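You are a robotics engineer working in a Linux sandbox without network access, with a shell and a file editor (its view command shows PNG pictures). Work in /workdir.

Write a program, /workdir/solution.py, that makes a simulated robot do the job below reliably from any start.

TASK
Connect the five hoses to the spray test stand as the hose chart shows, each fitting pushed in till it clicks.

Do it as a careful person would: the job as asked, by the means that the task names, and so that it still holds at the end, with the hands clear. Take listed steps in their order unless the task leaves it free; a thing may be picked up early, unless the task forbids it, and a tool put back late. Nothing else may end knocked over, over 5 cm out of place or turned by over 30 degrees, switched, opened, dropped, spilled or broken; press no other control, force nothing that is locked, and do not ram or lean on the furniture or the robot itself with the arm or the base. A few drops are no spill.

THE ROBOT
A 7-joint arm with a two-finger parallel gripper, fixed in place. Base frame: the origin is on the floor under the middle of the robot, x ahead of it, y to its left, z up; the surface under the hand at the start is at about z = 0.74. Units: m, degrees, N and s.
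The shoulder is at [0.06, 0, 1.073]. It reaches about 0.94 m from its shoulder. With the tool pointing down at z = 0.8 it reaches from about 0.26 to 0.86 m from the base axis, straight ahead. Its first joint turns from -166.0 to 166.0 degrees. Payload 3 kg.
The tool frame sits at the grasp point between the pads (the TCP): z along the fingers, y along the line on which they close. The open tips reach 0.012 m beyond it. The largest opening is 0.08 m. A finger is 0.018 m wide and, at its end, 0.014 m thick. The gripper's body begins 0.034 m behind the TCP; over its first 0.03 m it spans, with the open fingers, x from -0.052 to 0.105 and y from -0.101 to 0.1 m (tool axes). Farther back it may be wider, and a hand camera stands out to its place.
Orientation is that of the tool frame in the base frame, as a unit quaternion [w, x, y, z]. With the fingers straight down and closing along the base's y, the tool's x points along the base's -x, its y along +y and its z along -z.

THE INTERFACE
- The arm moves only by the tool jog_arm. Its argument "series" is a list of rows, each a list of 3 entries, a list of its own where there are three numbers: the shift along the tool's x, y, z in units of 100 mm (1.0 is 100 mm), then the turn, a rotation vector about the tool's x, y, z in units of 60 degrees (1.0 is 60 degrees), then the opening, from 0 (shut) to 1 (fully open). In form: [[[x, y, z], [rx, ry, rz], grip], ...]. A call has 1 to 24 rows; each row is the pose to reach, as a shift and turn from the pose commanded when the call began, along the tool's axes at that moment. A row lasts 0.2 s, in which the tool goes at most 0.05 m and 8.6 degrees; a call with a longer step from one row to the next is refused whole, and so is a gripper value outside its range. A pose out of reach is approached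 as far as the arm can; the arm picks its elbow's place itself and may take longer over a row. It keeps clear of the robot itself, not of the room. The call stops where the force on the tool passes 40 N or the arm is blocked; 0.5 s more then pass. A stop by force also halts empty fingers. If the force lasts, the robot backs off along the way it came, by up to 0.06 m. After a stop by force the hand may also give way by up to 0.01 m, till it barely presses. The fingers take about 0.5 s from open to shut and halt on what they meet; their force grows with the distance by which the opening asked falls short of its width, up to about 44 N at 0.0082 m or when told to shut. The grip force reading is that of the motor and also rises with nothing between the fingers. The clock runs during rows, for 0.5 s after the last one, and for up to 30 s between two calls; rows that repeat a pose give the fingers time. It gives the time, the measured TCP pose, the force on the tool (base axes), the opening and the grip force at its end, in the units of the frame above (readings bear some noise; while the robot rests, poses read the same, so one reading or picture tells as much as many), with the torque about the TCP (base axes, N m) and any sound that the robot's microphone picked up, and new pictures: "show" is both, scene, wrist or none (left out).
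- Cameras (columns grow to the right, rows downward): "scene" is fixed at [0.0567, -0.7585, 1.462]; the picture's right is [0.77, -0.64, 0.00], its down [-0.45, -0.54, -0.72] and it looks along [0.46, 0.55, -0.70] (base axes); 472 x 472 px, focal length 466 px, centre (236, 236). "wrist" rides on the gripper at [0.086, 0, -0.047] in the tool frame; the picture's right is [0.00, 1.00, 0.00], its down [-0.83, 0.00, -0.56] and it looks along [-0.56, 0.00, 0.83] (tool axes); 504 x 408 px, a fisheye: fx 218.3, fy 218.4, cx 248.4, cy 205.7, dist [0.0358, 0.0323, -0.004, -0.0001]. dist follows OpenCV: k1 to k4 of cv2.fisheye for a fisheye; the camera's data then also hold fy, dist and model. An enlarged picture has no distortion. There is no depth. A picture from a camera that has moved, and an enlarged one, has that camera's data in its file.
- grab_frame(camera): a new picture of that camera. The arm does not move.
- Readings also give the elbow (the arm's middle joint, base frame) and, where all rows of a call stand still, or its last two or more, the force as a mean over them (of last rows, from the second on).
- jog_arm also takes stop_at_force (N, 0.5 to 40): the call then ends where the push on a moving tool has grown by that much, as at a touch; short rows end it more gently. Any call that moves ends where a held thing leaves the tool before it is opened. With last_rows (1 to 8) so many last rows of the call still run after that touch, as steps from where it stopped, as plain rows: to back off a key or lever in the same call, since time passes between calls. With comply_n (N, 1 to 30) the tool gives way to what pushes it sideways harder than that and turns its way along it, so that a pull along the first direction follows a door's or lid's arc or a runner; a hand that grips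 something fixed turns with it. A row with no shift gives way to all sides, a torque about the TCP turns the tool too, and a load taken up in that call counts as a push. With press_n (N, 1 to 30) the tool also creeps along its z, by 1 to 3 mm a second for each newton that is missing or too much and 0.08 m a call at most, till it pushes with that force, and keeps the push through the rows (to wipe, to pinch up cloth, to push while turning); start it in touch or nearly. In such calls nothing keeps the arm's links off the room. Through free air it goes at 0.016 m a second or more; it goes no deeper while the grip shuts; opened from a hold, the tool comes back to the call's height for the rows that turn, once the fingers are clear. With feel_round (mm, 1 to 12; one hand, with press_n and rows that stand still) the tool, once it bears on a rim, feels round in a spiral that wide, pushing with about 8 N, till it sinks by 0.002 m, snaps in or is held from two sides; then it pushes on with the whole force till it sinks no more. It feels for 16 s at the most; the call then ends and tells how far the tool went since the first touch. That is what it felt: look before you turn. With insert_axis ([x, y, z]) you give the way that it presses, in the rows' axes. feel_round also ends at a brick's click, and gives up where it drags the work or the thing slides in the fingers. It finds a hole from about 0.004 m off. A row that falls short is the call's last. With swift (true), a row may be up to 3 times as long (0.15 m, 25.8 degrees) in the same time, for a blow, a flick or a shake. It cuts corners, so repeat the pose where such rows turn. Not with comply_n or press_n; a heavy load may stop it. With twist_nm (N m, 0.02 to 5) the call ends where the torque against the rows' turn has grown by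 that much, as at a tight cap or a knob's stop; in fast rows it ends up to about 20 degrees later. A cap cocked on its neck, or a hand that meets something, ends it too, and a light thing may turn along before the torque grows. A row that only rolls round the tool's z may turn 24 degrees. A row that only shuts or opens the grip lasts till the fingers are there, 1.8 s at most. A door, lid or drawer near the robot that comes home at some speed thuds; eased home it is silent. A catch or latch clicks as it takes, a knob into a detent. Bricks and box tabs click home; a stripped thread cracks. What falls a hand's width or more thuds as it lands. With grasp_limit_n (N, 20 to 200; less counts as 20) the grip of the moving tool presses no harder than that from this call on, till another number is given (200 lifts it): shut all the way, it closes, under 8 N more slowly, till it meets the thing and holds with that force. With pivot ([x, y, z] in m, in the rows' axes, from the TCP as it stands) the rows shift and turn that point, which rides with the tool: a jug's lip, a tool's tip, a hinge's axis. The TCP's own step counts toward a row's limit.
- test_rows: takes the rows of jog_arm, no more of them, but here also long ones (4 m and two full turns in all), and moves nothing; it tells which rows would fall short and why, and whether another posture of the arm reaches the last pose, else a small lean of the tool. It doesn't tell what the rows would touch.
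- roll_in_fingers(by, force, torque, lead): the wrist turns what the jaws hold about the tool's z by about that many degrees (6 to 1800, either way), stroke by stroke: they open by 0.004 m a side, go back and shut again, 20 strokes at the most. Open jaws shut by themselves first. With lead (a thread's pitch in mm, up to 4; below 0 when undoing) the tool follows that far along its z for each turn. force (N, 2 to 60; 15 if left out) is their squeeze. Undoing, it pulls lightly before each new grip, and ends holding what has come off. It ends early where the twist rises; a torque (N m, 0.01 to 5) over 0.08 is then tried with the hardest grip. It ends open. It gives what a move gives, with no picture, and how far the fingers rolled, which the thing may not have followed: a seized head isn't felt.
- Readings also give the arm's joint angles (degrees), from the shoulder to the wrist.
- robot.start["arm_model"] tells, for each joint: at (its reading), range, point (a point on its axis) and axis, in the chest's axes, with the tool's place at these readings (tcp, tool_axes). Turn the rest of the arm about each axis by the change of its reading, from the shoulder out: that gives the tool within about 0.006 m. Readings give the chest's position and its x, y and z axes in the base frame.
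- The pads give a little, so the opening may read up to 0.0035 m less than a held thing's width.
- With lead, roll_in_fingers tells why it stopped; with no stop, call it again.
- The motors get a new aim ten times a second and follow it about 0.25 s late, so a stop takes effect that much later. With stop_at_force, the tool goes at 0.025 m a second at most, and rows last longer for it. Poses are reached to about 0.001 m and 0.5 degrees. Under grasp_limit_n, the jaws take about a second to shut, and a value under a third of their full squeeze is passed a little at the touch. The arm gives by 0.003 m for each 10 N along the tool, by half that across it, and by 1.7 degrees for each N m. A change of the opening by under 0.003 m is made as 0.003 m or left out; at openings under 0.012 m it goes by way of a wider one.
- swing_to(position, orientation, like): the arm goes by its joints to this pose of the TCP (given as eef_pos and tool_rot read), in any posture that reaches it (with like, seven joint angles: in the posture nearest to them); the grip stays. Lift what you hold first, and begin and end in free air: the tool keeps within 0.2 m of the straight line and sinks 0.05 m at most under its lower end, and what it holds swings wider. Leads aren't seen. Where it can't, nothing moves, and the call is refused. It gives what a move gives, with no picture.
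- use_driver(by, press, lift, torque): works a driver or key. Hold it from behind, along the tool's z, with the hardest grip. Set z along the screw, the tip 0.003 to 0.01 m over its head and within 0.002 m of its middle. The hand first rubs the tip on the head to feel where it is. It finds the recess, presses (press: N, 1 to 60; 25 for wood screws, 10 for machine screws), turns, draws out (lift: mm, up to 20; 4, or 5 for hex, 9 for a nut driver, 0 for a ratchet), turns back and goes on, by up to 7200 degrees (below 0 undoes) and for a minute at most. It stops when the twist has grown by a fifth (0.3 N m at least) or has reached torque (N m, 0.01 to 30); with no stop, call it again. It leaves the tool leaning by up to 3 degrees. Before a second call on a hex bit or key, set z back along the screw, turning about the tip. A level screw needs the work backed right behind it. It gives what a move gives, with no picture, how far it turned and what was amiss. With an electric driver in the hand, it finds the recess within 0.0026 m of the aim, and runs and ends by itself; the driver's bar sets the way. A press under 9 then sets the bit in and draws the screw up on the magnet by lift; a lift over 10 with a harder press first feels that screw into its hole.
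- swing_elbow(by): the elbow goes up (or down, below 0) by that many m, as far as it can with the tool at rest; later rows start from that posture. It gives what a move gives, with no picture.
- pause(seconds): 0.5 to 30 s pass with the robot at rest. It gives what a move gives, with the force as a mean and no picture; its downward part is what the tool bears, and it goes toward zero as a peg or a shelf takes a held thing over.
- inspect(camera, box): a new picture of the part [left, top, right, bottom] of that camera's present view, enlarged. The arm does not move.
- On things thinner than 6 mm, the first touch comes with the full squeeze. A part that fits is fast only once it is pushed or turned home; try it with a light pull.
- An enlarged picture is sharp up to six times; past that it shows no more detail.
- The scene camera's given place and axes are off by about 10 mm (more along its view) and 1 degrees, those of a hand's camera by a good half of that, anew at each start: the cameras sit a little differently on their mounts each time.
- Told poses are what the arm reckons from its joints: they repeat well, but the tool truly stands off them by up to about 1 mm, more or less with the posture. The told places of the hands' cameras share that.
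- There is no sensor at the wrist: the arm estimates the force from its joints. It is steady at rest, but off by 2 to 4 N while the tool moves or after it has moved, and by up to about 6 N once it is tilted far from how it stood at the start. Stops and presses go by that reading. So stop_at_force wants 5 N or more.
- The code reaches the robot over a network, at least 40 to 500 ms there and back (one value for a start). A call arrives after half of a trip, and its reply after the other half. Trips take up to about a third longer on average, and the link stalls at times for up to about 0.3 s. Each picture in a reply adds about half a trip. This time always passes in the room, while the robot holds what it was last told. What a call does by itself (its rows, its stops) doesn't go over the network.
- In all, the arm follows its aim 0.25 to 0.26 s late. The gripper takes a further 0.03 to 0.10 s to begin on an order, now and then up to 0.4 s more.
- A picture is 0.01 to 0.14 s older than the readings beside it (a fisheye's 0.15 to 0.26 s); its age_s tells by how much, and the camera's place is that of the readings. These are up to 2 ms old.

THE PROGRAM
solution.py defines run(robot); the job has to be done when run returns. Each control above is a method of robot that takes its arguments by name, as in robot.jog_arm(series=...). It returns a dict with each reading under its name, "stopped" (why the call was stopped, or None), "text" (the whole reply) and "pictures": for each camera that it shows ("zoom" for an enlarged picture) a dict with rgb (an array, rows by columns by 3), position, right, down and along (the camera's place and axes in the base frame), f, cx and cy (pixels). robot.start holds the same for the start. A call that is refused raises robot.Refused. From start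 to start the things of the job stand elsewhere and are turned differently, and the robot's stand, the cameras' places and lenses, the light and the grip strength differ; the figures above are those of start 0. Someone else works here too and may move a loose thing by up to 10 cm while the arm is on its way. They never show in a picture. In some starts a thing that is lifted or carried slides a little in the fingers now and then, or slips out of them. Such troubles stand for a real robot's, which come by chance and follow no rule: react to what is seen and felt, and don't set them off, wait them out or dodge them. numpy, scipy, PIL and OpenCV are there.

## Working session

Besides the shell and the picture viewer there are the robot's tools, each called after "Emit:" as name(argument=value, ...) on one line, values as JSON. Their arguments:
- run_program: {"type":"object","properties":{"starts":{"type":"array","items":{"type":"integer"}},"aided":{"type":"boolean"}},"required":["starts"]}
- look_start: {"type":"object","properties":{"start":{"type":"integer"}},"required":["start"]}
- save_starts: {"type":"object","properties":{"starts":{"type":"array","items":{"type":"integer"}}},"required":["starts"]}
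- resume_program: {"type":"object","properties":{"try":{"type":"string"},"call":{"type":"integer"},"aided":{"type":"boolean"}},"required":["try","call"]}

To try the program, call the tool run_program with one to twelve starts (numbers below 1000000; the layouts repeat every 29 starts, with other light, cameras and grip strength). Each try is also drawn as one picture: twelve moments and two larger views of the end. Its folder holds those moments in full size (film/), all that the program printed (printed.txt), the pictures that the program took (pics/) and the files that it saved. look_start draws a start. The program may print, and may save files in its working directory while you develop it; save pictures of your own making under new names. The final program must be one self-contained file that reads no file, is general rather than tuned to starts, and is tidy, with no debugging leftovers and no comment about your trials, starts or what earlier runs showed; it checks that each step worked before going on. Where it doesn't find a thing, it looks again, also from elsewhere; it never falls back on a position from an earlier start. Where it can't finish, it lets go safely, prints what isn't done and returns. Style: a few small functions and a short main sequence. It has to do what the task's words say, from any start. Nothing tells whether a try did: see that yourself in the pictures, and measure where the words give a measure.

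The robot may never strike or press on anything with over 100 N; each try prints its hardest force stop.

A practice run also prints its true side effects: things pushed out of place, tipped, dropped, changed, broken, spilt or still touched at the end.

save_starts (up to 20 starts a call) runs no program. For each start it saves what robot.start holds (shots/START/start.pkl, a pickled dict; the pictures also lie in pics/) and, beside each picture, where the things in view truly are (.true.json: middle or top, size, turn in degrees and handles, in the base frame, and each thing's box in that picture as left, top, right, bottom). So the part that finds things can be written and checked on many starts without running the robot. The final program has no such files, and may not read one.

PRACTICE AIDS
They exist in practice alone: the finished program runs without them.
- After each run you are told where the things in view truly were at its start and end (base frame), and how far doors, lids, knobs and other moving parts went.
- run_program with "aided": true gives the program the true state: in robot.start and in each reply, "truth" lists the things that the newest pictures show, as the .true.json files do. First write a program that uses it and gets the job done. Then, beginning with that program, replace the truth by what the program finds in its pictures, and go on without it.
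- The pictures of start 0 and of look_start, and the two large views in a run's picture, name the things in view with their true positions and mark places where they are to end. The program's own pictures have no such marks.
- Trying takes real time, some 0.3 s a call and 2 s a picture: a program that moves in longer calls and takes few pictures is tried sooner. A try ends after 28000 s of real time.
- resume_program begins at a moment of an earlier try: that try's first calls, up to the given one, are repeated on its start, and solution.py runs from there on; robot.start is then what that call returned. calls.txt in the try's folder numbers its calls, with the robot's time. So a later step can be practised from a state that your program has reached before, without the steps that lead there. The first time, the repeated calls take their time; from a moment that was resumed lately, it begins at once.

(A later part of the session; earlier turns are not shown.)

Emit:
run_program(starts=[37,40,49,34,51,44,54,39])

```text
start 37: the program ran to its end; ended at 731 s after 480 calls; force stops 0; side effects: none; picture: runs/022_start37/film.png
truly, at the start (base frame, m): green hose middle [0.213, 0.596, 0.747]; green hose fitting middle [0.098, 0.656, 0.748], turned -25.0 degrees; green hose fitting middle [0.314, 0.515, 0.748], turned -6.0 degrees; blue hose middle [0.202, 0.604, 0.745]; blue hose fitting middle [-0.003, 0.563, 0.748], turned -80.0 degrees; blue hose fitting middle [0.404, 0.661, 0.748], turned 73.0 degrees; red hose middle [0.502, 0.535, 0.744]; red hose fitting middle [0.388, 0.412, 0.748], turned 136.0 degrees; red hose fitting middle [0.648, 0.613, 0.748], turned -76.0 degrees; yellow hose middle [0.267, 0.633, 0.743]; yellow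 hose fitting middle [0.033, 0.622, 0.748], turned -81.0 degrees; yellow hose fitting middle [0.501, 0.659, 0.748], turned -78.0 degrees; yellow hose middle [0.335, 0.432, 0.743]; yellow hose fitting middle [0.099, 0.442, 0.748], turned -87.0 degrees; yellow hose fitting middle [0.57, 0.423, 0.748], turned -87.0 degrees
truly, at the end (base frame, m): green hose middle [0.103, 0.601, 0.766]; green hose fitting middle [0.15, 0.67, 0.776], turned 167.0 degrees; green hose fitting middle [0.06, 0.67, 0.776], turned -179.0 degrees; blue hose middle [0.327, 0.578, 0.76]; blue hose fitting middle [0.45, 0.67, 0.776], turned 104.0 degrees; blue hose fitting middle [0.2, 0.67, 0.775], turned -171.0 degrees; red hose middle [0.411, 0.591, 0.768]; red hose fitting middle [0.5, 0.67, 0.776], turned -2.0 degrees; red hose fitting middle [0.32, 0.67, 0.776], turned 1.0 degrees; yellow hose middle [0.485, 0.56, 0.755]; yellow hose fitting middle [0.6, 0.67, 0.776], turned 0.0 degrees; yellow hose fitting middle [0.37, 0.67, 0.776], turned 1.0 degrees; yellow hose middle [0.119, 0.572, 0.757]; yellow hose fitting middle [-0.03, 0.67, 0.776], turned -9.0 degrees; yellow hose fitting middle [0.27, 0.67, 0.776], turned 6.0 degrees

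start 40: the program ran to its end; ended at 701 s after 497 calls; force stops 0; side effects: none; picture: runs/022_start40/film.png
truly, at the start (base frame, m): green hose middle [0.592, -0.084, 0.744]; green hose fitting middle [0.582, 0.046, 0.748], turned -120.0 degrees; green hose fitting middle [0.601, -0.214, 0.748], turned -108.0 degrees; blue hose middle [0.584, -0.268, 0.745]; blue hose fitting middle [0.55, -0.061, 0.748], turned -155.0 degrees; blue hose fitting middle [0.596, -0.477, 0.748], turned -86.0 degrees; red hose middle [0.568, -0.499, 0.743]; red hose fitting middle [0.61, -0.335, 0.748], turned 170.0 degrees; red hose fitting middle [0.54, -0.668, 0.748], turned -172.0 degrees; yellow hose middle [0.504, -0.294, 0.745]; yellow hose fitting middle [0.456, -0.067, 0.748], turned -178.0 degrees; yellow hose fitting middle [0.588, -0.514, 0.749], turned 1.0 degrees; yellow hose middle [0.454, -0.385, 0.743]; yellow hose fitting middle [0.429, -0.15, 0.748], turned -167.0 degrees; yellow hose fitting middle [0.48, -0.619, 0.748], turned -162.0 degrees
truly, at the end (base frame, m): green hose middle [0.551, -0.053, 0.768]; green hose fitting middle [0.62, -0.1, 0.776], turned -54.0 degrees; green hose fitting middle [0.62, -0.01, 0.776], turned 90.0 degrees; blue hose middle [0.527, -0.276, 0.76]; blue hose fitting middle [0.62, -0.15, 0.776], turned -90.0 degrees; blue hose fitting middle [0.62, -0.4, 0.776], turned -91.0 degrees; red hose middle [0.54, -0.358, 0.763]; red hose fitting middle [0.62, -0.45, 0.776], turned -88.0 degrees; red hose fitting middle [0.62, -0.27, 0.776], turned 94.0 degrees; yellow hose middle [0.509, -0.433, 0.755]; yellow hose fitting middle [0.62, -0.55, 0.776], turned 89.0 degrees; yellow hose fitting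 middle [0.62, -0.32, 0.776], turned 91.0 degrees; yellow hose middle [0.522, -0.069, 0.756]; yellow hose fitting middle [0.62, 0.08, 0.776], turned -94.0 degrees; yellow hose fitting middle [0.62, -0.22, 0.776], turned -77.0 degrees

start 49: the program ran to its end; ended at 923 s after 543 calls; force stops 0; side effects: none; picture: runs/022_start49/film.png
truly, at the start (base frame, m): green hose middle [0.057, 0.552, 0.744]; green hose fitting middle [-0.072, 0.567, 0.748], turned -64.0 degrees; green hose fitting middle [0.187, 0.536, 0.748], turned -65.0 degrees; blue hose middle [0.334, 0.514, 0.743]; blue hose fitting middle [0.123, 0.513, 0.748], turned -80.0 degrees; blue hose fitting middle [0.544, 0.516, 0.748], turned -81.0 degrees; red hose middle [0.409, 0.597, 0.743]; red hose fitting middle [0.238, 0.597, 0.748], turned -76.0 degrees; red hose fitting middle [0.579, 0.597, 0.748], turned -74.0 degrees; yellow hose middle [0.38, 0.558, 0.743]; yellow hose fitting middle [0.148, 0.599, 0.748], turned -95.0 degrees; yellow hose fitting middle [0.612, 0.516, 0.748], turned -94.0 degrees; yellow hose middle [0.428, 0.417, 0.743]; yellow hose fitting middle [0.195, 0.384, 0.748], turned -77.0 degrees; yellow hose fitting middle [0.661, 0.45, 0.748], turned -76.0 degrees
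truly, at the end (base frame, m): green hose middle [0.103, 0.551, 0.768]; green hose fitting middle [0.15, 0.62, 0.776], turned -178.0 degrees; green hose fitting middle [0.06, 0.62, 0.776], turned 178.0 degrees; blue hose middle [0.325, 0.528, 0.76]; blue hose fitting middle [0.45, 0.62, 0.776], turned 107.0 degrees; blue hose fitting middle [0.2, 0.62, 0.776], turned -179.0 degrees; red hose middle [0.409, 0.539, 0.763]; red hose fitting middle [0.5, 0.62, 0.776], turned 3.0 degrees; red hose fitting middle [0.32, 0.62, 0.776], turned -179.0 degrees; yellow hose middle [0.118, 0.523, 0.756]; yellow hose fitting middle [-0.03, 0.62, 0.776], turned -4.0 degrees; yellow hose fitting middle [0.27, 0.62, 0.776], turned 41.0 degrees; yellow hose middle [0.484, 0.509, 0.754]; yellow hose fitting middle [0.37, 0.62, 0.776], turned 1.0 degrees; yellow hose fitting middle [0.6, 0.62, 0.776], turned -61.0 degrees

start 34: the program ran to its end; ended at 788 s after 570 calls; force stops 0; side effects: none; picture: runs/022_start34/film.png
truly, at the start (base frame, m): green hose middle [0.489, -0.044, 0.744]; green hose fitting middle [0.49, 0.087, 0.748], turned -138.0 degrees; green hose fitting middle [0.488, -0.174, 0.748], turned -140.0 degrees; blue hose middle [0.51, -0.274, 0.743]; blue hose fitting middle [0.501, -0.064, 0.748], turned -165.0 degrees; blue hose fitting middle [0.518, -0.484, 0.748], turned -167.0 degrees; red hose middle [0.558, -0.554, 0.743]; red hose fitting middle [0.529, -0.386, 0.748], turned -157.0 degrees; red hose fitting middle [0.574, -0.724, 0.748], turned -162.0 degrees; yellow hose middle [0.421, -0.288, 0.743]; yellow hose fitting middle [0.438, -0.053, 0.748], turned -179.0 degrees; yellow hose fitting middle [0.404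, -0.523, 0.748], turned -178.0 degrees; yellow hose middle [0.361, -0.343, 0.743]; yellow hose fitting middle [0.379, -0.108, 0.748], turned -179.0 degrees; yellow hose fitting middle [0.343, -0.577, 0.748], turned -179.0 degrees
truly, at the end (base frame, m): green hose middle [0.501, -0.103, 0.766]; green hose fitting middle [0.57, -0.06, 0.776], turned -89.0 degrees; green hose fitting middle [0.57, -0.15, 0.776], turned 135.0 degrees; blue hose middle [0.478, -0.325, 0.76]; blue hose fitting middle [0.57, -0.2, 0.776], turned -77.0 degrees; blue hose fitting middle [0.57, -0.45, 0.776], turned 91.0 degrees; red hose middle [0.489, -0.408, 0.764]; red hose fitting middle [0.57, -0.5, 0.776], turned 86.0 degrees; red hose fitting middle [0.57, -0.32, 0.776], turned 90.0 degrees; yellow hose middle [0.459, -0.483, 0.755]; yellow hose fitting middle [0.57, -0.37, 0.776], turned -89.0 degrees; yellow hose fitting middle [0.57, -0.6, 0.776], turned -174.0 degrees; yellow hose middle [0.472, -0.118, 0.757]; yellow hose fitting middle [0.57, 0.03, 0.776], turned -97.0 degrees; yellow hose fitting middle [0.57, -0.27, 0.776], turned -178.0 degrees

start 51: the program ran to its end; ended at 684 s after 452 calls; force stops 0; side effects: none; picture: runs/022_start51/film.png
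truly, at the start (base frame, m): green hose middle [0.52, -0.096, 0.744]; green hose fitting middle [0.508, 0.034, 0.748], turned -119.0 degrees; green hose fitting middle [0.531, -0.226, 0.748], turned -118.0 degrees; blue hose middle [0.528, -0.335, 0.743]; blue hose fitting middle [0.484, -0.13, 0.748], turned -154.0 degrees; blue hose fitting middle [0.544, -0.545, 0.748], turned -174.0 degrees; red hose middle [0.525, -0.545, 0.746]; red hose fitting middle [0.548, -0.376, 0.749], turned -163.0 degrees; red hose fitting middle [0.495, -0.713, 0.748], turned -9.0 degrees; yellow hose middle [0.394, -0.252, 0.743]; yellow hose fitting middle [0.391, -0.017, 0.748], turned -174.0 degrees; yellow hose fitting middle [0.398, -0.488, 0.748], turned -173.0 degrees; yellow hose middle [0.349, -0.398, 0.743]; yellow hose fitting middle [0.36, -0.163, 0.748], turned -177.0 degrees; yellow hose fitting middle [0.338, -0.633, 0.748], turned -177.0 degrees
truly, at the end (base frame, m): green hose middle [0.501, -0.153, 0.768]; green hose fitting middle [0.57, -0.2, 0.776], turned -97.0 degrees; green hose fitting middle [0.57, -0.11, 0.776], turned 85.0 degrees; blue hose middle [0.477, -0.375, 0.761]; blue hose fitting middle [0.569, -0.5, 0.776], turned -88.0 degrees; blue hose fitting middle [0.57, -0.25, 0.776], turned 92.0 degrees; red hose middle [0.489, -0.461, 0.768]; red hose fitting middle [0.57, -0.37, 0.776], turned -90.0 degrees; red hose fitting middle [0.57, -0.55, 0.776], turned -90.0 degrees; yellow hose middle [0.459, -0.534, 0.755]; yellow hose fitting middle [0.57, -0.42, 0.776], turned 115.0 degrees; yellow hose fitting middle [0.57, -0.65, 0.776], turned 91.0 degrees; yellow hose middle [0.473, -0.168, 0.757]; yellow hose fitting middle [0.57, -0.02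, 0.776], turned -102.0 degrees; yellow hose fitting middle [0.57, -0.32, 0.776], turned 91.0 degrees

start 44: the program ran to its end; ended at 701 s after 501 calls; force stops 0; side effects: none; picture: runs/022_start44/film.png
truly, at the start (base frame, m): green hose middle [0.524, -0.058, 0.744]; green hose fitting middle [0.506, 0.072, 0.748], turned -131.0 degrees; green hose fitting middle [0.542, -0.187, 0.748], turned -124.0 degrees; blue hose middle [0.598, -0.133, 0.743]; blue hose fitting middle [0.607, 0.077, 0.748], turned -173.0 degrees; blue hose fitting middle [0.588, -0.344, 0.748], turned -174.0 degrees; red hose middle [0.563, -0.432, 0.743]; red hose fitting middle [0.52, -0.267, 0.748], turned -154.0 degrees; red hose fitting middle [0.606, -0.597, 0.748], turned -151.0 degrees; yellow hose middle [0.43, -0.172, 0.745]; yellow hose fitting middle [0.365, 0.052, 0.748], turned -161.0 degrees; yellow hose fitting middle [0.546, -0.372, 0.754], turned -6.0 degrees; yellow hose middle [0.472, -0.251, 0.743]; yellow hose fitting middle [0.483, -0.016, 0.748], turned -176.0 degrees; yellow hose fitting middle [0.459, -0.486, 0.748], turned -174.0 degrees
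truly, at the end (base frame, m): green hose middle [0.55, -0.053, 0.768]; green hose fitting middle [0.619, -0.01, 0.776], turned -93.0 degrees; green hose fitting middle [0.62, -0.1, 0.776], turned 66.0 degrees; blue hose middle [0.528, -0.276, 0.759]; blue hose fitting middle [0.62, -0.4, 0.776], turned -89.0 degrees; blue hose fitting middle [0.62, -0.15, 0.776], turned 90.0 degrees; red hose middle [0.539, -0.358, 0.763]; red hose fitting middle [0.62, -0.45, 0.776], turned -89.0 degrees; red hose fitting middle [0.62, -0.27, 0.776], turned 90.0 degrees; yellow hose middle [0.522, -0.068, 0.757]; yellow hose fitting middle [0.62, -0.22, 0.776], turned -37.0 degrees; yellow hose fitting middle [0.62, 0.08, 0.777], turned 80.0 degrees; yellow hose middle [0.509, -0.433, 0.754]; yellow hose fitting middle [0.619, -0.32, 0.776], turned -90.0 degrees; yellow hose fitting middle [0.62, -0.55, 0.776], turned -177.0 degrees

start 54: the program ran to its end; ended at 848 s after 495 calls; force stops 0; side effects: none; picture: runs/022_start54/film.png
truly, at the start (base frame, m): green hose middle [0.037, 0.636, 0.746]; green hose fitting middle [-0.09, 0.658, 0.748], turned -55.0 degrees; green hose fitting middle [0.15, 0.576, 0.748], turned -41.0 degrees; blue hose middle [0.28, 0.547, 0.743]; blue hose fitting middle [0.072, 0.541, 0.748], turned -86.0 degrees; blue hose fitting middle [0.477, 0.608, 0.748], turned -52.0 degrees; red hose middle [0.407, 0.619, 0.743]; red hose fitting middle [0.237, 0.612, 0.748], turned -75.0 degrees; red hose fitting middle [0.578, 0.626, 0.748], turned -73.0 degrees; yellow hose middle [0.067, 0.633, 0.743]; yellow hose fitting middle [-0.167, 0.637, 0.748], turned -87.0 degrees; yellow hose fitting middle [0.301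, 0.63, 0.748], turned -85.0 degrees; yellow hose middle [0.415, 0.496, 0.743]; yellow hose fitting middle [0.186, 0.441, 0.748], turned -73.0 degrees; yellow hose fitting middle [0.642, 0.558, 0.748], turned -70.0 degrees
truly, at the end (base frame, m): green hose middle [0.053, 0.601, 0.767]; green hose fitting middle [0.1, 0.67, 0.776], turned -171.0 degrees; green hose fitting middle [0.01, 0.67, 0.776], turned 179.0 degrees; blue hose middle [0.276, 0.578, 0.76]; blue hose fitting middle [0.4, 0.67, 0.776], turned 144.0 degrees; blue hose fitting middle [0.15, 0.67, 0.776], turned -177.0 degrees; red hose middle [0.358, 0.589, 0.763]; red hose fitting middle [0.27, 0.67, 0.776], turned 0.0 degrees; red hose fitting middle [0.45, 0.67, 0.776], turned -108.0 degrees; yellow hose middle [0.434, 0.559, 0.754]; yellow hose fitting middle [0.55, 0.67, 0.776], turned 5.0 degrees; yellow hose fitting middle [0.32, 0.67, 0.776], turned -177.0 degrees; yellow hose middle [0.069, 0.572, 0.757]; yellow hose fitting middle [0.22, 0.67, 0.776], turned -52.0 degrees; yellow hose fitting middle [-0.08, 0.67, 0.776], turned -179.0 degrees

start 39: the program ran to its end; ended at 715 s after 494 calls; force stops 0; side effects: none; picture: runs/022_start39/film.png
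truly, at the start (base frame, m): green hose middle [0.5, -0.225, 0.746]; green hose fitting middle [0.549, -0.106, 0.748], turned -177.0 degrees; green hose fitting middle [0.419, -0.324, 0.748], turned -141.0 degrees; blue hose middle [0.503, -0.274, 0.743]; blue hose fitting middle [0.452, -0.07, 0.748], turned -164.0 degrees; blue hose fitting middle [0.554, -0.479, 0.748], turned -161.0 degrees; red hose middle [0.501, -0.585, 0.743]; red hose fitting middle [0.47, -0.417, 0.748], turned -156.0 degrees; red hose fitting middle [0.53, -0.753, 0.748], turned -154.0 degrees; yellow hose middle [0.389, -0.337, 0.743]; yellow hose fitting middle [0.362, -0.103, 0.748], turned -173.0 degrees; yellow hose fitting middle [0.414, -0.571, 0.748], turned -175.0 degrees; yellow hose middle [0.363, -0.448, 0.743]; yellow hose fitting middle [0.324, -0.216, 0.748], turned -160.0 degrees; yellow hose fitting middle [0.382, -0.682, 0.748], turned -170.0 degrees
truly, at the end (base frame, m): green hose middle [0.501, -0.203, 0.767]; green hose fitting middle [0.57, -0.25, 0.776], turned 48.0 degrees; green hose fitting middle [0.57, -0.16, 0.776], turned 87.0 degrees; blue hose middle [0.477, -0.425, 0.76]; blue hose fitting middle [0.57, -0.55, 0.776], turned 58.0 degrees; blue hose fitting middle [0.57, -0.3, 0.776], turned 92.0 degrees; red hose middle [0.489, -0.508, 0.763]; red hose fitting middle [0.57, -0.42, 0.776], turned -91.0 degrees; red hose fitting middle [0.57, -0.6, 0.776], turned -147.0 degrees; yellow hose middle [0.459, -0.584, 0.754]; yellow hose fitting middle [0.569, -0.47, 0.776], turned 86.0 degrees; yellow hose fitting middle [0.57, -0.7, 0.776], turned 92.0 degrees; yellow hose middle [0.472, -0.218, 0.757]; yellow hose fitting middle [0.57, -0.37,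 0.776], turned 109.0 degrees; yellow hose fitting middle [0.57, -0.07, 0.776], turned 84.0 degrees
```

```bash
cd /workdir; cp solution.py keep/v04.py; cp -r src keep/src_v04; for r in runs/022_*; do echo "== $r"; grep -v -e "LAYOUT" -e "home True" -e "survey" -e " table " $r/log.txt | cut -c1-150 | sed 's/changed by as much as was asked; the comma.*/touch/' ; done
```

```text
== runs/022_start34
  29    34      jog_arm P(-110.1,-579.7,11.8|0,0,0) F [-1. -1.  2.] w0.0 row 18: touch
  36    39 shift_hose green(-88,77,h88,f0.91) s31 t-10 k0 c0.09 -> P(9.0,140.0,14.4|0,-10,0)
  59    73 shift_hose yellow(-239,-627,h-95,f0.85) s31 t0 k0 c0.09 -> P(-240.0,-529.0,13.0|-90,0,0)
  84   113 rake_out blue(-59,-534,h-85,f0.94) s159 t0 k0 P(-42.3,-376.6,14.9|0,15,0) P(-115.0,-376.6,14.9|0,15,0)
 101   134 shift_hose blue(-65,-521,h-61,f0.94) s60 t0 k0 c0.11 -> P(120.0,220.0,13.0|0,0,0)
 124   172 rake_out red(-55,-394,h103,f0.93) s60 t0 k0 P(-25.8,-455.0,14.4|0,10,0) P(-115.0,-455.0,14.4|0,10,0)
 141   194 shift_hose red(-137,-394,h103,f0.93) s60 t0 k0 c0.10 -> P(100.0,290.0,13.0|0,0,0)
 147   205      jog_arm P(-124.4,-454.7,12.1|103,0,0) F [-3. -1.  2.] w14.9 row 8: touch
 165   236 plug yellow(-178,-573,h-96,f0.86) 9 (2, 0)
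 206   292 plug yellow(-172,-215,h94,f0.89) 6 (0, 0)
 221   321      jog_arm P(-29.4,-399.9,40.5|0,0,0) F [-1. -1. -2.] w14.4 row 8: touch
 243   339 plug red(163,295,h6,f0.92) 8 (0, 0)
 282   391 plug red(-163,-253,h88,f0.91) 5 (0, 0)
 314   432 plug blue(177,219,h-1,f0.91) 7 (0, 0)
 350   483 plug blue(-159,-120,h88,f0.93) 3 (10, 0)
 364   509      jog_arm P(-29.4,-230.2,42.9|0,10,0) F [-3. -3. -0.] w14.4 row 8: touch
 384   525 plug green(-262,142,h178,f0.93) 2 (10, 0)
 413   573      home False 5.6 [ 0.3 -0.8] 13 13 15 19 23 27 29 32 34 36 3 [-4. -4. -7.] j6 30
 413   573 pull_out green(-262,142,h178,f0.93) s32 t10 k0
 420   593      jog_arm P(87.9,190.0,19.0|0,9,0) F [-2. -3.  1.] w14.2 row 7: touch
 421   594 PRINT Setback: the fitting did not click
 428   599 plug green(120,193,h4,f0.91) 2 (10, 0)
 468   651 plug green(-168,17,h103,f0.92) 1 (26, 0)
 498   690 plug yellow(-240,-560,h-91,f0.86) 4 (0, 0)
 537   747 plug yellow(-159,114,h94,f0.80) 0 (10, 0)
 570   788 PRINT All five hoses are connected.
== runs/022_start37
  29    38      jog_arm P(-110.0,-399.6,11.6|0,0,0) F [1. 1. 2.] w0.0 row 16: touch
  36    44 shift_hose green(-180,-357,h-136,f0.94) s31 t0 k0 c0.05 -> P(29.0,150.0,13.0|0,0,0)
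  58    84 shift_hose blue(-118,-5,h96,f0.92) s31 t0 k0 c0.14 -> P(-75.5,273.2,13.0|60,0,0)
  82   124 shift_hose red(-286,-406,h146,f0.93) s79 t0 k0 c0.20 -> P(-36.6,213.4,13.0|45,0,0)
 104   164 rake_out yellow(-56,-41,h88,f0.90) s60 t0 k0 P(-42.5,-100.2,15.7|0,25,0) P(-115.0,-100.2,15.7|0,25,0)
 121   189 plug yellow(-133,-41,h100,f0.91) 9 (28, -8)
 143   237      jog_arm P(-32.7,-629.1,43.7|0,28,-7) F [ 1.  2. -2.] w14.4 row 8: touch
 163   256 plug yellow(-163,-219,h88,f0.89) 6 (0, 0)
 177   286      jog_arm P(-27.8,-399.9,40.1|0,0,0) F [ 1.  0. -0.] w14.4 row 8: touch
 197   305 plug red(22,267,h41,f0.90) 8 (6, 0)
 198   305 PRINT swing refused: it found no way there; nothing moved
 235   363 plug red(-168,-253,h95,f0.94) 5 (0, 0)
 266   406 plug blue(-59,300,h58,f0.90) 7 (0, 0)
 267   406 PRINT swing refused: it found no way there; nothing moved
 302   465 plug blue(-173,-124,h94,f0.93) 3 (10, 0)
 317   494      jog_arm P(-30.9,-229.7,43.0|0,9,0) F [ 1. -1. -2.] w14.8 row 8: touch
 342   518 plug green(-242,148,h178,f0.94) 2 (10, 0)
 377   576 plug green(-169,16,h103,f0.92) 1 (26, 0)
 410   622 plug yellow(-258,-620,h-93,f0.82) 4 (0, 0)
 427   665      jog_arm P(-27.7,-299.4,41.5|0,0,0) F [-2. -1. -1.] w14.4 row 8: touch
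 447   683 plug yellow(-180,111,h94,f0.84) 0 (10, 0)
 480   730 PRINT All five hoses are connected.
== runs/022_start39
  29    36      jog_arm P(-269.5,-419.5,12.2|0,0,0) F [-0.  0.  2.] w0.0 row 17: touch
  36    42 shift_hose green(-175,-267,h-137,f0.94) s31 t0 k0 c0.05 -> P(149.0,140.0,13.0|0,0,0)
  58    77 shift_hose red(-112,-324,h100,f0.93) s31 t0 k0 c0.06 -> P(129.0,210.0,13.0|0,0,0)
  80   117 shift_hose blue(-131,22,h103,f0.92) s31 t0 k0 c0.09 -> P(149.0,280.0,13.0|0,0,0)
 103   157 shift_hose yellow(-259,-124,h102,f0.90) s31 t0 k0 c0.09 -> P(-270.0,-529.0,13.0|-90,0,0)
 129   201 plug yellow(-162,-520,h-84,f0.85) 9 (20, -20)
 173   261 plug yellow(-156,-216,h88,f0.88) 6 (0, 0)
 203   303 plug red(-217,157,h-167,f0.93) 8 (2, 0)
 228   354      jog_arm P(-27.3,-529.3,41.3|0,1,0) F [-8.  1. -0.] w14.5 row 4: it sank and bears again, or is held from tw 
 253   375 plug red(-162,-249,h88,f0.93) 5 (0, 0)
 283   414 plug blue(181,286,h4,f0.92) 7 (0, 0)
 301   454      jog_arm P(-28.5,-480.0,41.2|0,0,0) F [-2.  2. -1.] w14.5 row 8: touch
 322   471 plug blue(-158,-119,h88,f0.93) 3 (10, 0)
 353   512 plug green(-122,142,h178,f0.93) 2 (10, 0)
 390   571 plug green(-170,16,h103,f0.93) 1 (26, 0)
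 421   612 plug yellow(-269,-559,h-91,f0.87) 4 (0, 0)
 461   672 plug yellow(-157,115,h88,f0.84) 0 (10, 0)
 494   714 PRINT All five hoses are connected.
== runs/022_start40
  29    34      jog_arm P(-270.1,-339.9,11.5|0,0,0) F [-1.  1.  2.] w0.0 row 17: touch
  36    40 shift_hose yellow(-146,-718,h-84,f0.81) s31 t0 k0 c0.09 -> P(-260.0,-529.0,13.0|-90,0,0)
  61    80 shift_hose red(-92,-768,h-100,f0.91) s89 t0 k0 c0.31 -> P(50.0,140.0,13.0|0,0,0)
  85   119 rake_out green(-49,-12,h94,f0.94) s60 t0 k0 P(-29.4,-70.9,15.7|0,25,0) P(-115.0,-70.9,15.7|0,25,0)
 102   142 shift_hose green(-172,-36,h139,f0.94) s31 t0 k0 c0.25 -> P(9.0,220.0,13.0|0,0,0)
 126   178 shift_hose blue(-89,-119,h102,f0.94) s79 t-10 k30 c0.32 -> P(70.7,200.0,14.4|30,-10,0)
 148   215 plug yellow(-182,-131,h111,f0.91) 9 (0, 0)
 189   276 plug yellow(-151,-213,h88,f0.89) 6 (0, 0)
 221   318 plug red(-245,145,h178,f0.93) 8 (0, 0)
 261   377 plug red(-165,-255,h88,f0.92) 5 (0, 0)
 292   416 plug blue(-273,23,h-157,f0.93) 7 (0, 0)
 329   475 plug blue(-170,-121,h94,f0.93) 3 (10, 0)
 363   517 plug green(40,223,h4,f0.93) 2 (10, 0)
 400   566 plug green(-169,15,h103,f0.92) 1 (26, 0)
 431   606 plug yellow(-260,-560,h-91,f0.84) 4 (0, 0)
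 465   661 plug yellow(-164,113,h94,f0.83) 0 (10, 0)
 497   701 PRINT All five hoses are connected.
== runs/022_start44
  29    32      jog_arm P(-270.1,-339.5,10.5|0,0,0) F [ 1. -2.  1.] w0.0 row 18: touch
  36    38 shift_hose green(-126,12,h98,f0.92) s31 t0 k0 c0.05 -> P(9.0,140.0,13.0|0,0,0)
  60    72 shift_hose yellow(-268,-7,h103,f0.86) s31 t0 k0 c0.10 -> P(-260.0,-529.0,13.0|-90,0,0)
  82   112 shift_hose red(-113,-324,h103,f0.93) s31 t0 k0 c0.05 -> P(129.0,200.0,13.0|0,0,0)
 104   150 rake_out blue(-41,-443,h-93,f0.93) s60 t0 k0 P(-23.0,-385.3,14.4|0,10,0) P(-115.0,-385.3,14.4|0,10,0)
 110   160      jog_arm P(-23.8,-384.9,16.2|0,10,0) F [ 1. -2.  1.] w0.0 row 7: touch
 121   172 shift_hose blue(-138,-442,h-100,f0.92) s60 t0 k0 c0.12 -> P(122.0,124.5,13.0|15,0,0)
 144   209 plug yellow(-170,-586,h-93,f0.83) 9 (0, 0)
 165   249      jog_arm P(-31.9,-630.6,42.0|0,0,0) F [-1. -0.  0.] w14.7 row 8: touch
 170   260      jog_arm P(-25.3,-630.3,39.0|0,0,0) F [-7. -0.  1.] w14.7 row 4: it sank and bears again, or is held from tw 
 192   278 plug yellow(-166,-214,h94,f0.89) 6 (0, 0)
 223   319 plug red(162,205,h4,f0.91) 8 (0, 0)
 262   371 plug red(-161,-251,h88,f0.92) 5 (0, 0)
 293   411 plug blue(-272,44,h-171,f0.92) 7 (0, 0)
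 330   468 plug blue(-168,-123,h88,f0.92) 3 (10, 0)
 361   508 plug green(-262,138,h178,f0.93) 2 (10, 0)
 398   563 plug green(-168,15,h103,f0.92) 1 (26, 0)
 430   604 plug yellow(-259,-558,h-91,f0.85) 4 (0, 0)
 467   659 plug yellow(-162,114,h94,f0.82) 0 (10, 0)
 501   701 PRINT All five hoses are connected.
== runs/022_start49
  29    42      jog_arm P(-270.2,-499.2,12.7|0,0,0) F [0. 0. 1.] w0.0 row 17: touch
  36    48 shift_hose yellow(-177,-710,h-82,f0.84) s31 t0 k0 c0.09 -> P(-260.0,-529.0,13.0|-90,0,0)
  60    95 rake_out green(-60,64,h82,f0.91) s60 t0 k0 P(-46.6,7.2,13.0|0,0,0) P(-115.0,7.2,13.0|0,0,0)
  76   120 shift_hose green(-130,64,h94,f0.92) s31 t0 k0 c0.05 -> P(69.0,140.0,13.0|0,0,0)
  99   161 shift_hose blue(-117,-131,h88,f0.92) s31 t0 k0 c0.15 -> P(38.1,278.1,13.0|45,0,0)
 124   209 shift_hose yellow(-117,-661,h-100,f0.86) s31 t0 k0 c0.20 -> P(-300.0,-689.0,13.0|-90,0,0)
 148   255 rake_out red(-34,-629,h-91,f0.92) s60 t0 k0 P(-17.4,-572.3,14.4|0,10,0) P(-115.0,-572.3,14.4|0,10,0)
 163   280 shift_hose red(-131,-628,h-95,f0.92) s31 t0 k0 c0.11 -> P(69.0,210.0,13.0|0,0,0)
 188   330 plug yellow(-262,-558,h-91,f0.87) 9 (16, 0)
 229   398 plug yellow(-153,-213,h88,f0.90) 6 (0, 0)
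 261   449 plug red(-284,206,h178,f0.92) 8 (0, 0)
 262   449 PRINT swing refused: it found no way there; nothing moved
 303   527 plug red(-166,-253,h88,f0.92) 5 (0, 0)
 336   577 plug blue(59,300,h41,f0.89) 7 (0, 0)
 337   577 PRINT swing refused: it found no way there; nothing moved
 373   641 plug blue(-167,-121,h88,f0.93) 3 (10, 0)
 407   694 plug green(99,144,h4,f0.91) 2 (10, 0)
 442   752 plug green(-168,17,h103,f0.92) 1 (26, 0)
 475   804 plug yellow(-301,-719,h-91,f0.85) 4 (0, 0)
 511   871 plug yellow(-180,111,h94,f0.84) 0 (10, 0)
 543   922 PRINT All five hoses are connected.
== runs/022_start51
  29    36      jog_arm P(-110.3,-340.2,12.7|0,0,0) F [-0. -1.  0.] w0.0 row 17: touch
  36    42 shift_hose green(-74,75,h94,f0.92) s31 t-10 k0 c0.09 -> P(149.0,140.0,14.4|0,-10,0)
  58    78 shift_hose red(-88,-713,h-99,f0.92) s99 t0F k-30 c0.22 -> P(80.0,210.0,13.0|180,0,0)
  80   119 shift_hose blue(-103,-90,h111,f0.92) s60 t-10 k30 c0.23 -> P(120.0,290.0,14.4|0,-10,0)
 104   166 plug yellow(-183,-488,h-91,f0.86) 9 (4, -12)
 141   224 plug yellow(-167,-216,h94,f0.90) 6 (0, 0)
 171   269 plug red(176,209,h-3,f0.89) 8 (0, 0)
 209   326 plug red(-165,-248,h94,f0.92) 5 (0, 0)
 242   372 plug blue(177,294,h4,f0.91) 7 (0, 0)
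 279   429 plug blue(-158,-120,h88,f0.92) 3 (10, 0)
 310   473 plug green(178,143,h4,f0.91) 2 (10, 0)
 348   528 plug green(-169,17,h103,f0.92) 1 (26, 0)
 380   574 plug yellow(-243,-633,h-93,f0.86) 4 (0, 0)
 420   638 plug yellow(-164,114,h94,f0.85) 0 (10, 0)
 452   684 PRINT All five hoses are connected.
== runs/022_start54
  29    43      jog_arm P(-270.4,-420.5,12.2|0,0,0) F [-1.  0.  0.] w0.0 row 17: touch
  36    50 shift_hose green(-116,-247,h-129,f0.93) s31 t0F k0 c0.07 -> P(9.0,170.0,13.0|180,0,0)
  60    95 shift_hose yellow(-241,-246,h103,f0.78) s31 t0 k0 c0.09 -> P(-260.0,-529.0,13.0|-90,0,0)
  83   145 shift_hose blue(-137,-131,h88,f0.92) s31 t0 k0 c0.23 -> P(-75.5,283.2,13.0|60,0,0)
 105   187 rake_out red(-54,-679,h-91,f0.90) s60 t0 k0 P(-37.8,-622.9,14.9|0,15,0) P(-115.0,-622.9,14.9|0,15,0)
 121   212 shift_hose red(-126,-680,h-93,f0.91) s31 t0 k0 c0.19 -> P(-21.9,248.1,13.0|45,0,0)
 144   258 plug yellow(-40,107,h86,f0.79) 9 (14, -4)
 182   325 plug yellow(-170,-218,h94,f0.80) 6 (0, 0)
 215   378 plug red(0,269,h43,f0.87) 8 (0, 0)
 216   378 PRINT swing refused: it found no way there; nothing moved
 255   444 plug red(-166,-252,h94,f0.92) 5 (0, 0)
 287   493 plug blue(-59,308,h58,f0.87) 7 (0, 0)
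 288   493 PRINT swing refused: it found no way there; nothing moved
 326   561 plug blue(-153,-122,h87,f0.92) 3 (10, 0)
 339   591      jog_arm P(-31.4,-230.2,42.0|0,10,0) F [ 0. -3. -1.] w14.5 row 8: touch
 359   612 plug green(-262,168,h178,f0.91) 2 (10, 0)
 395   678 plug green(-169,14,h103,f0.91) 1 (26, 0)
 426   726 plug yellow(-261,-559,h-93,f0.74) 4 (0, 0)
 442   771      jog_arm P(-31.9,-300.1,41.2|0,0,0) F [-3.  1.  1.] w14.2 row 8: touch
 447   779      jog_arm P(-24.7,-300.6,39.4|0,0,0) F [-8.  1.  1.] w14.2 row 4: it sank and bears again, or is held from tw 
 464   797 plug yellow(-185,106,h97,f0.79) 0 (10, 0)
 495   847 PRINT All five hoses are connected.
```

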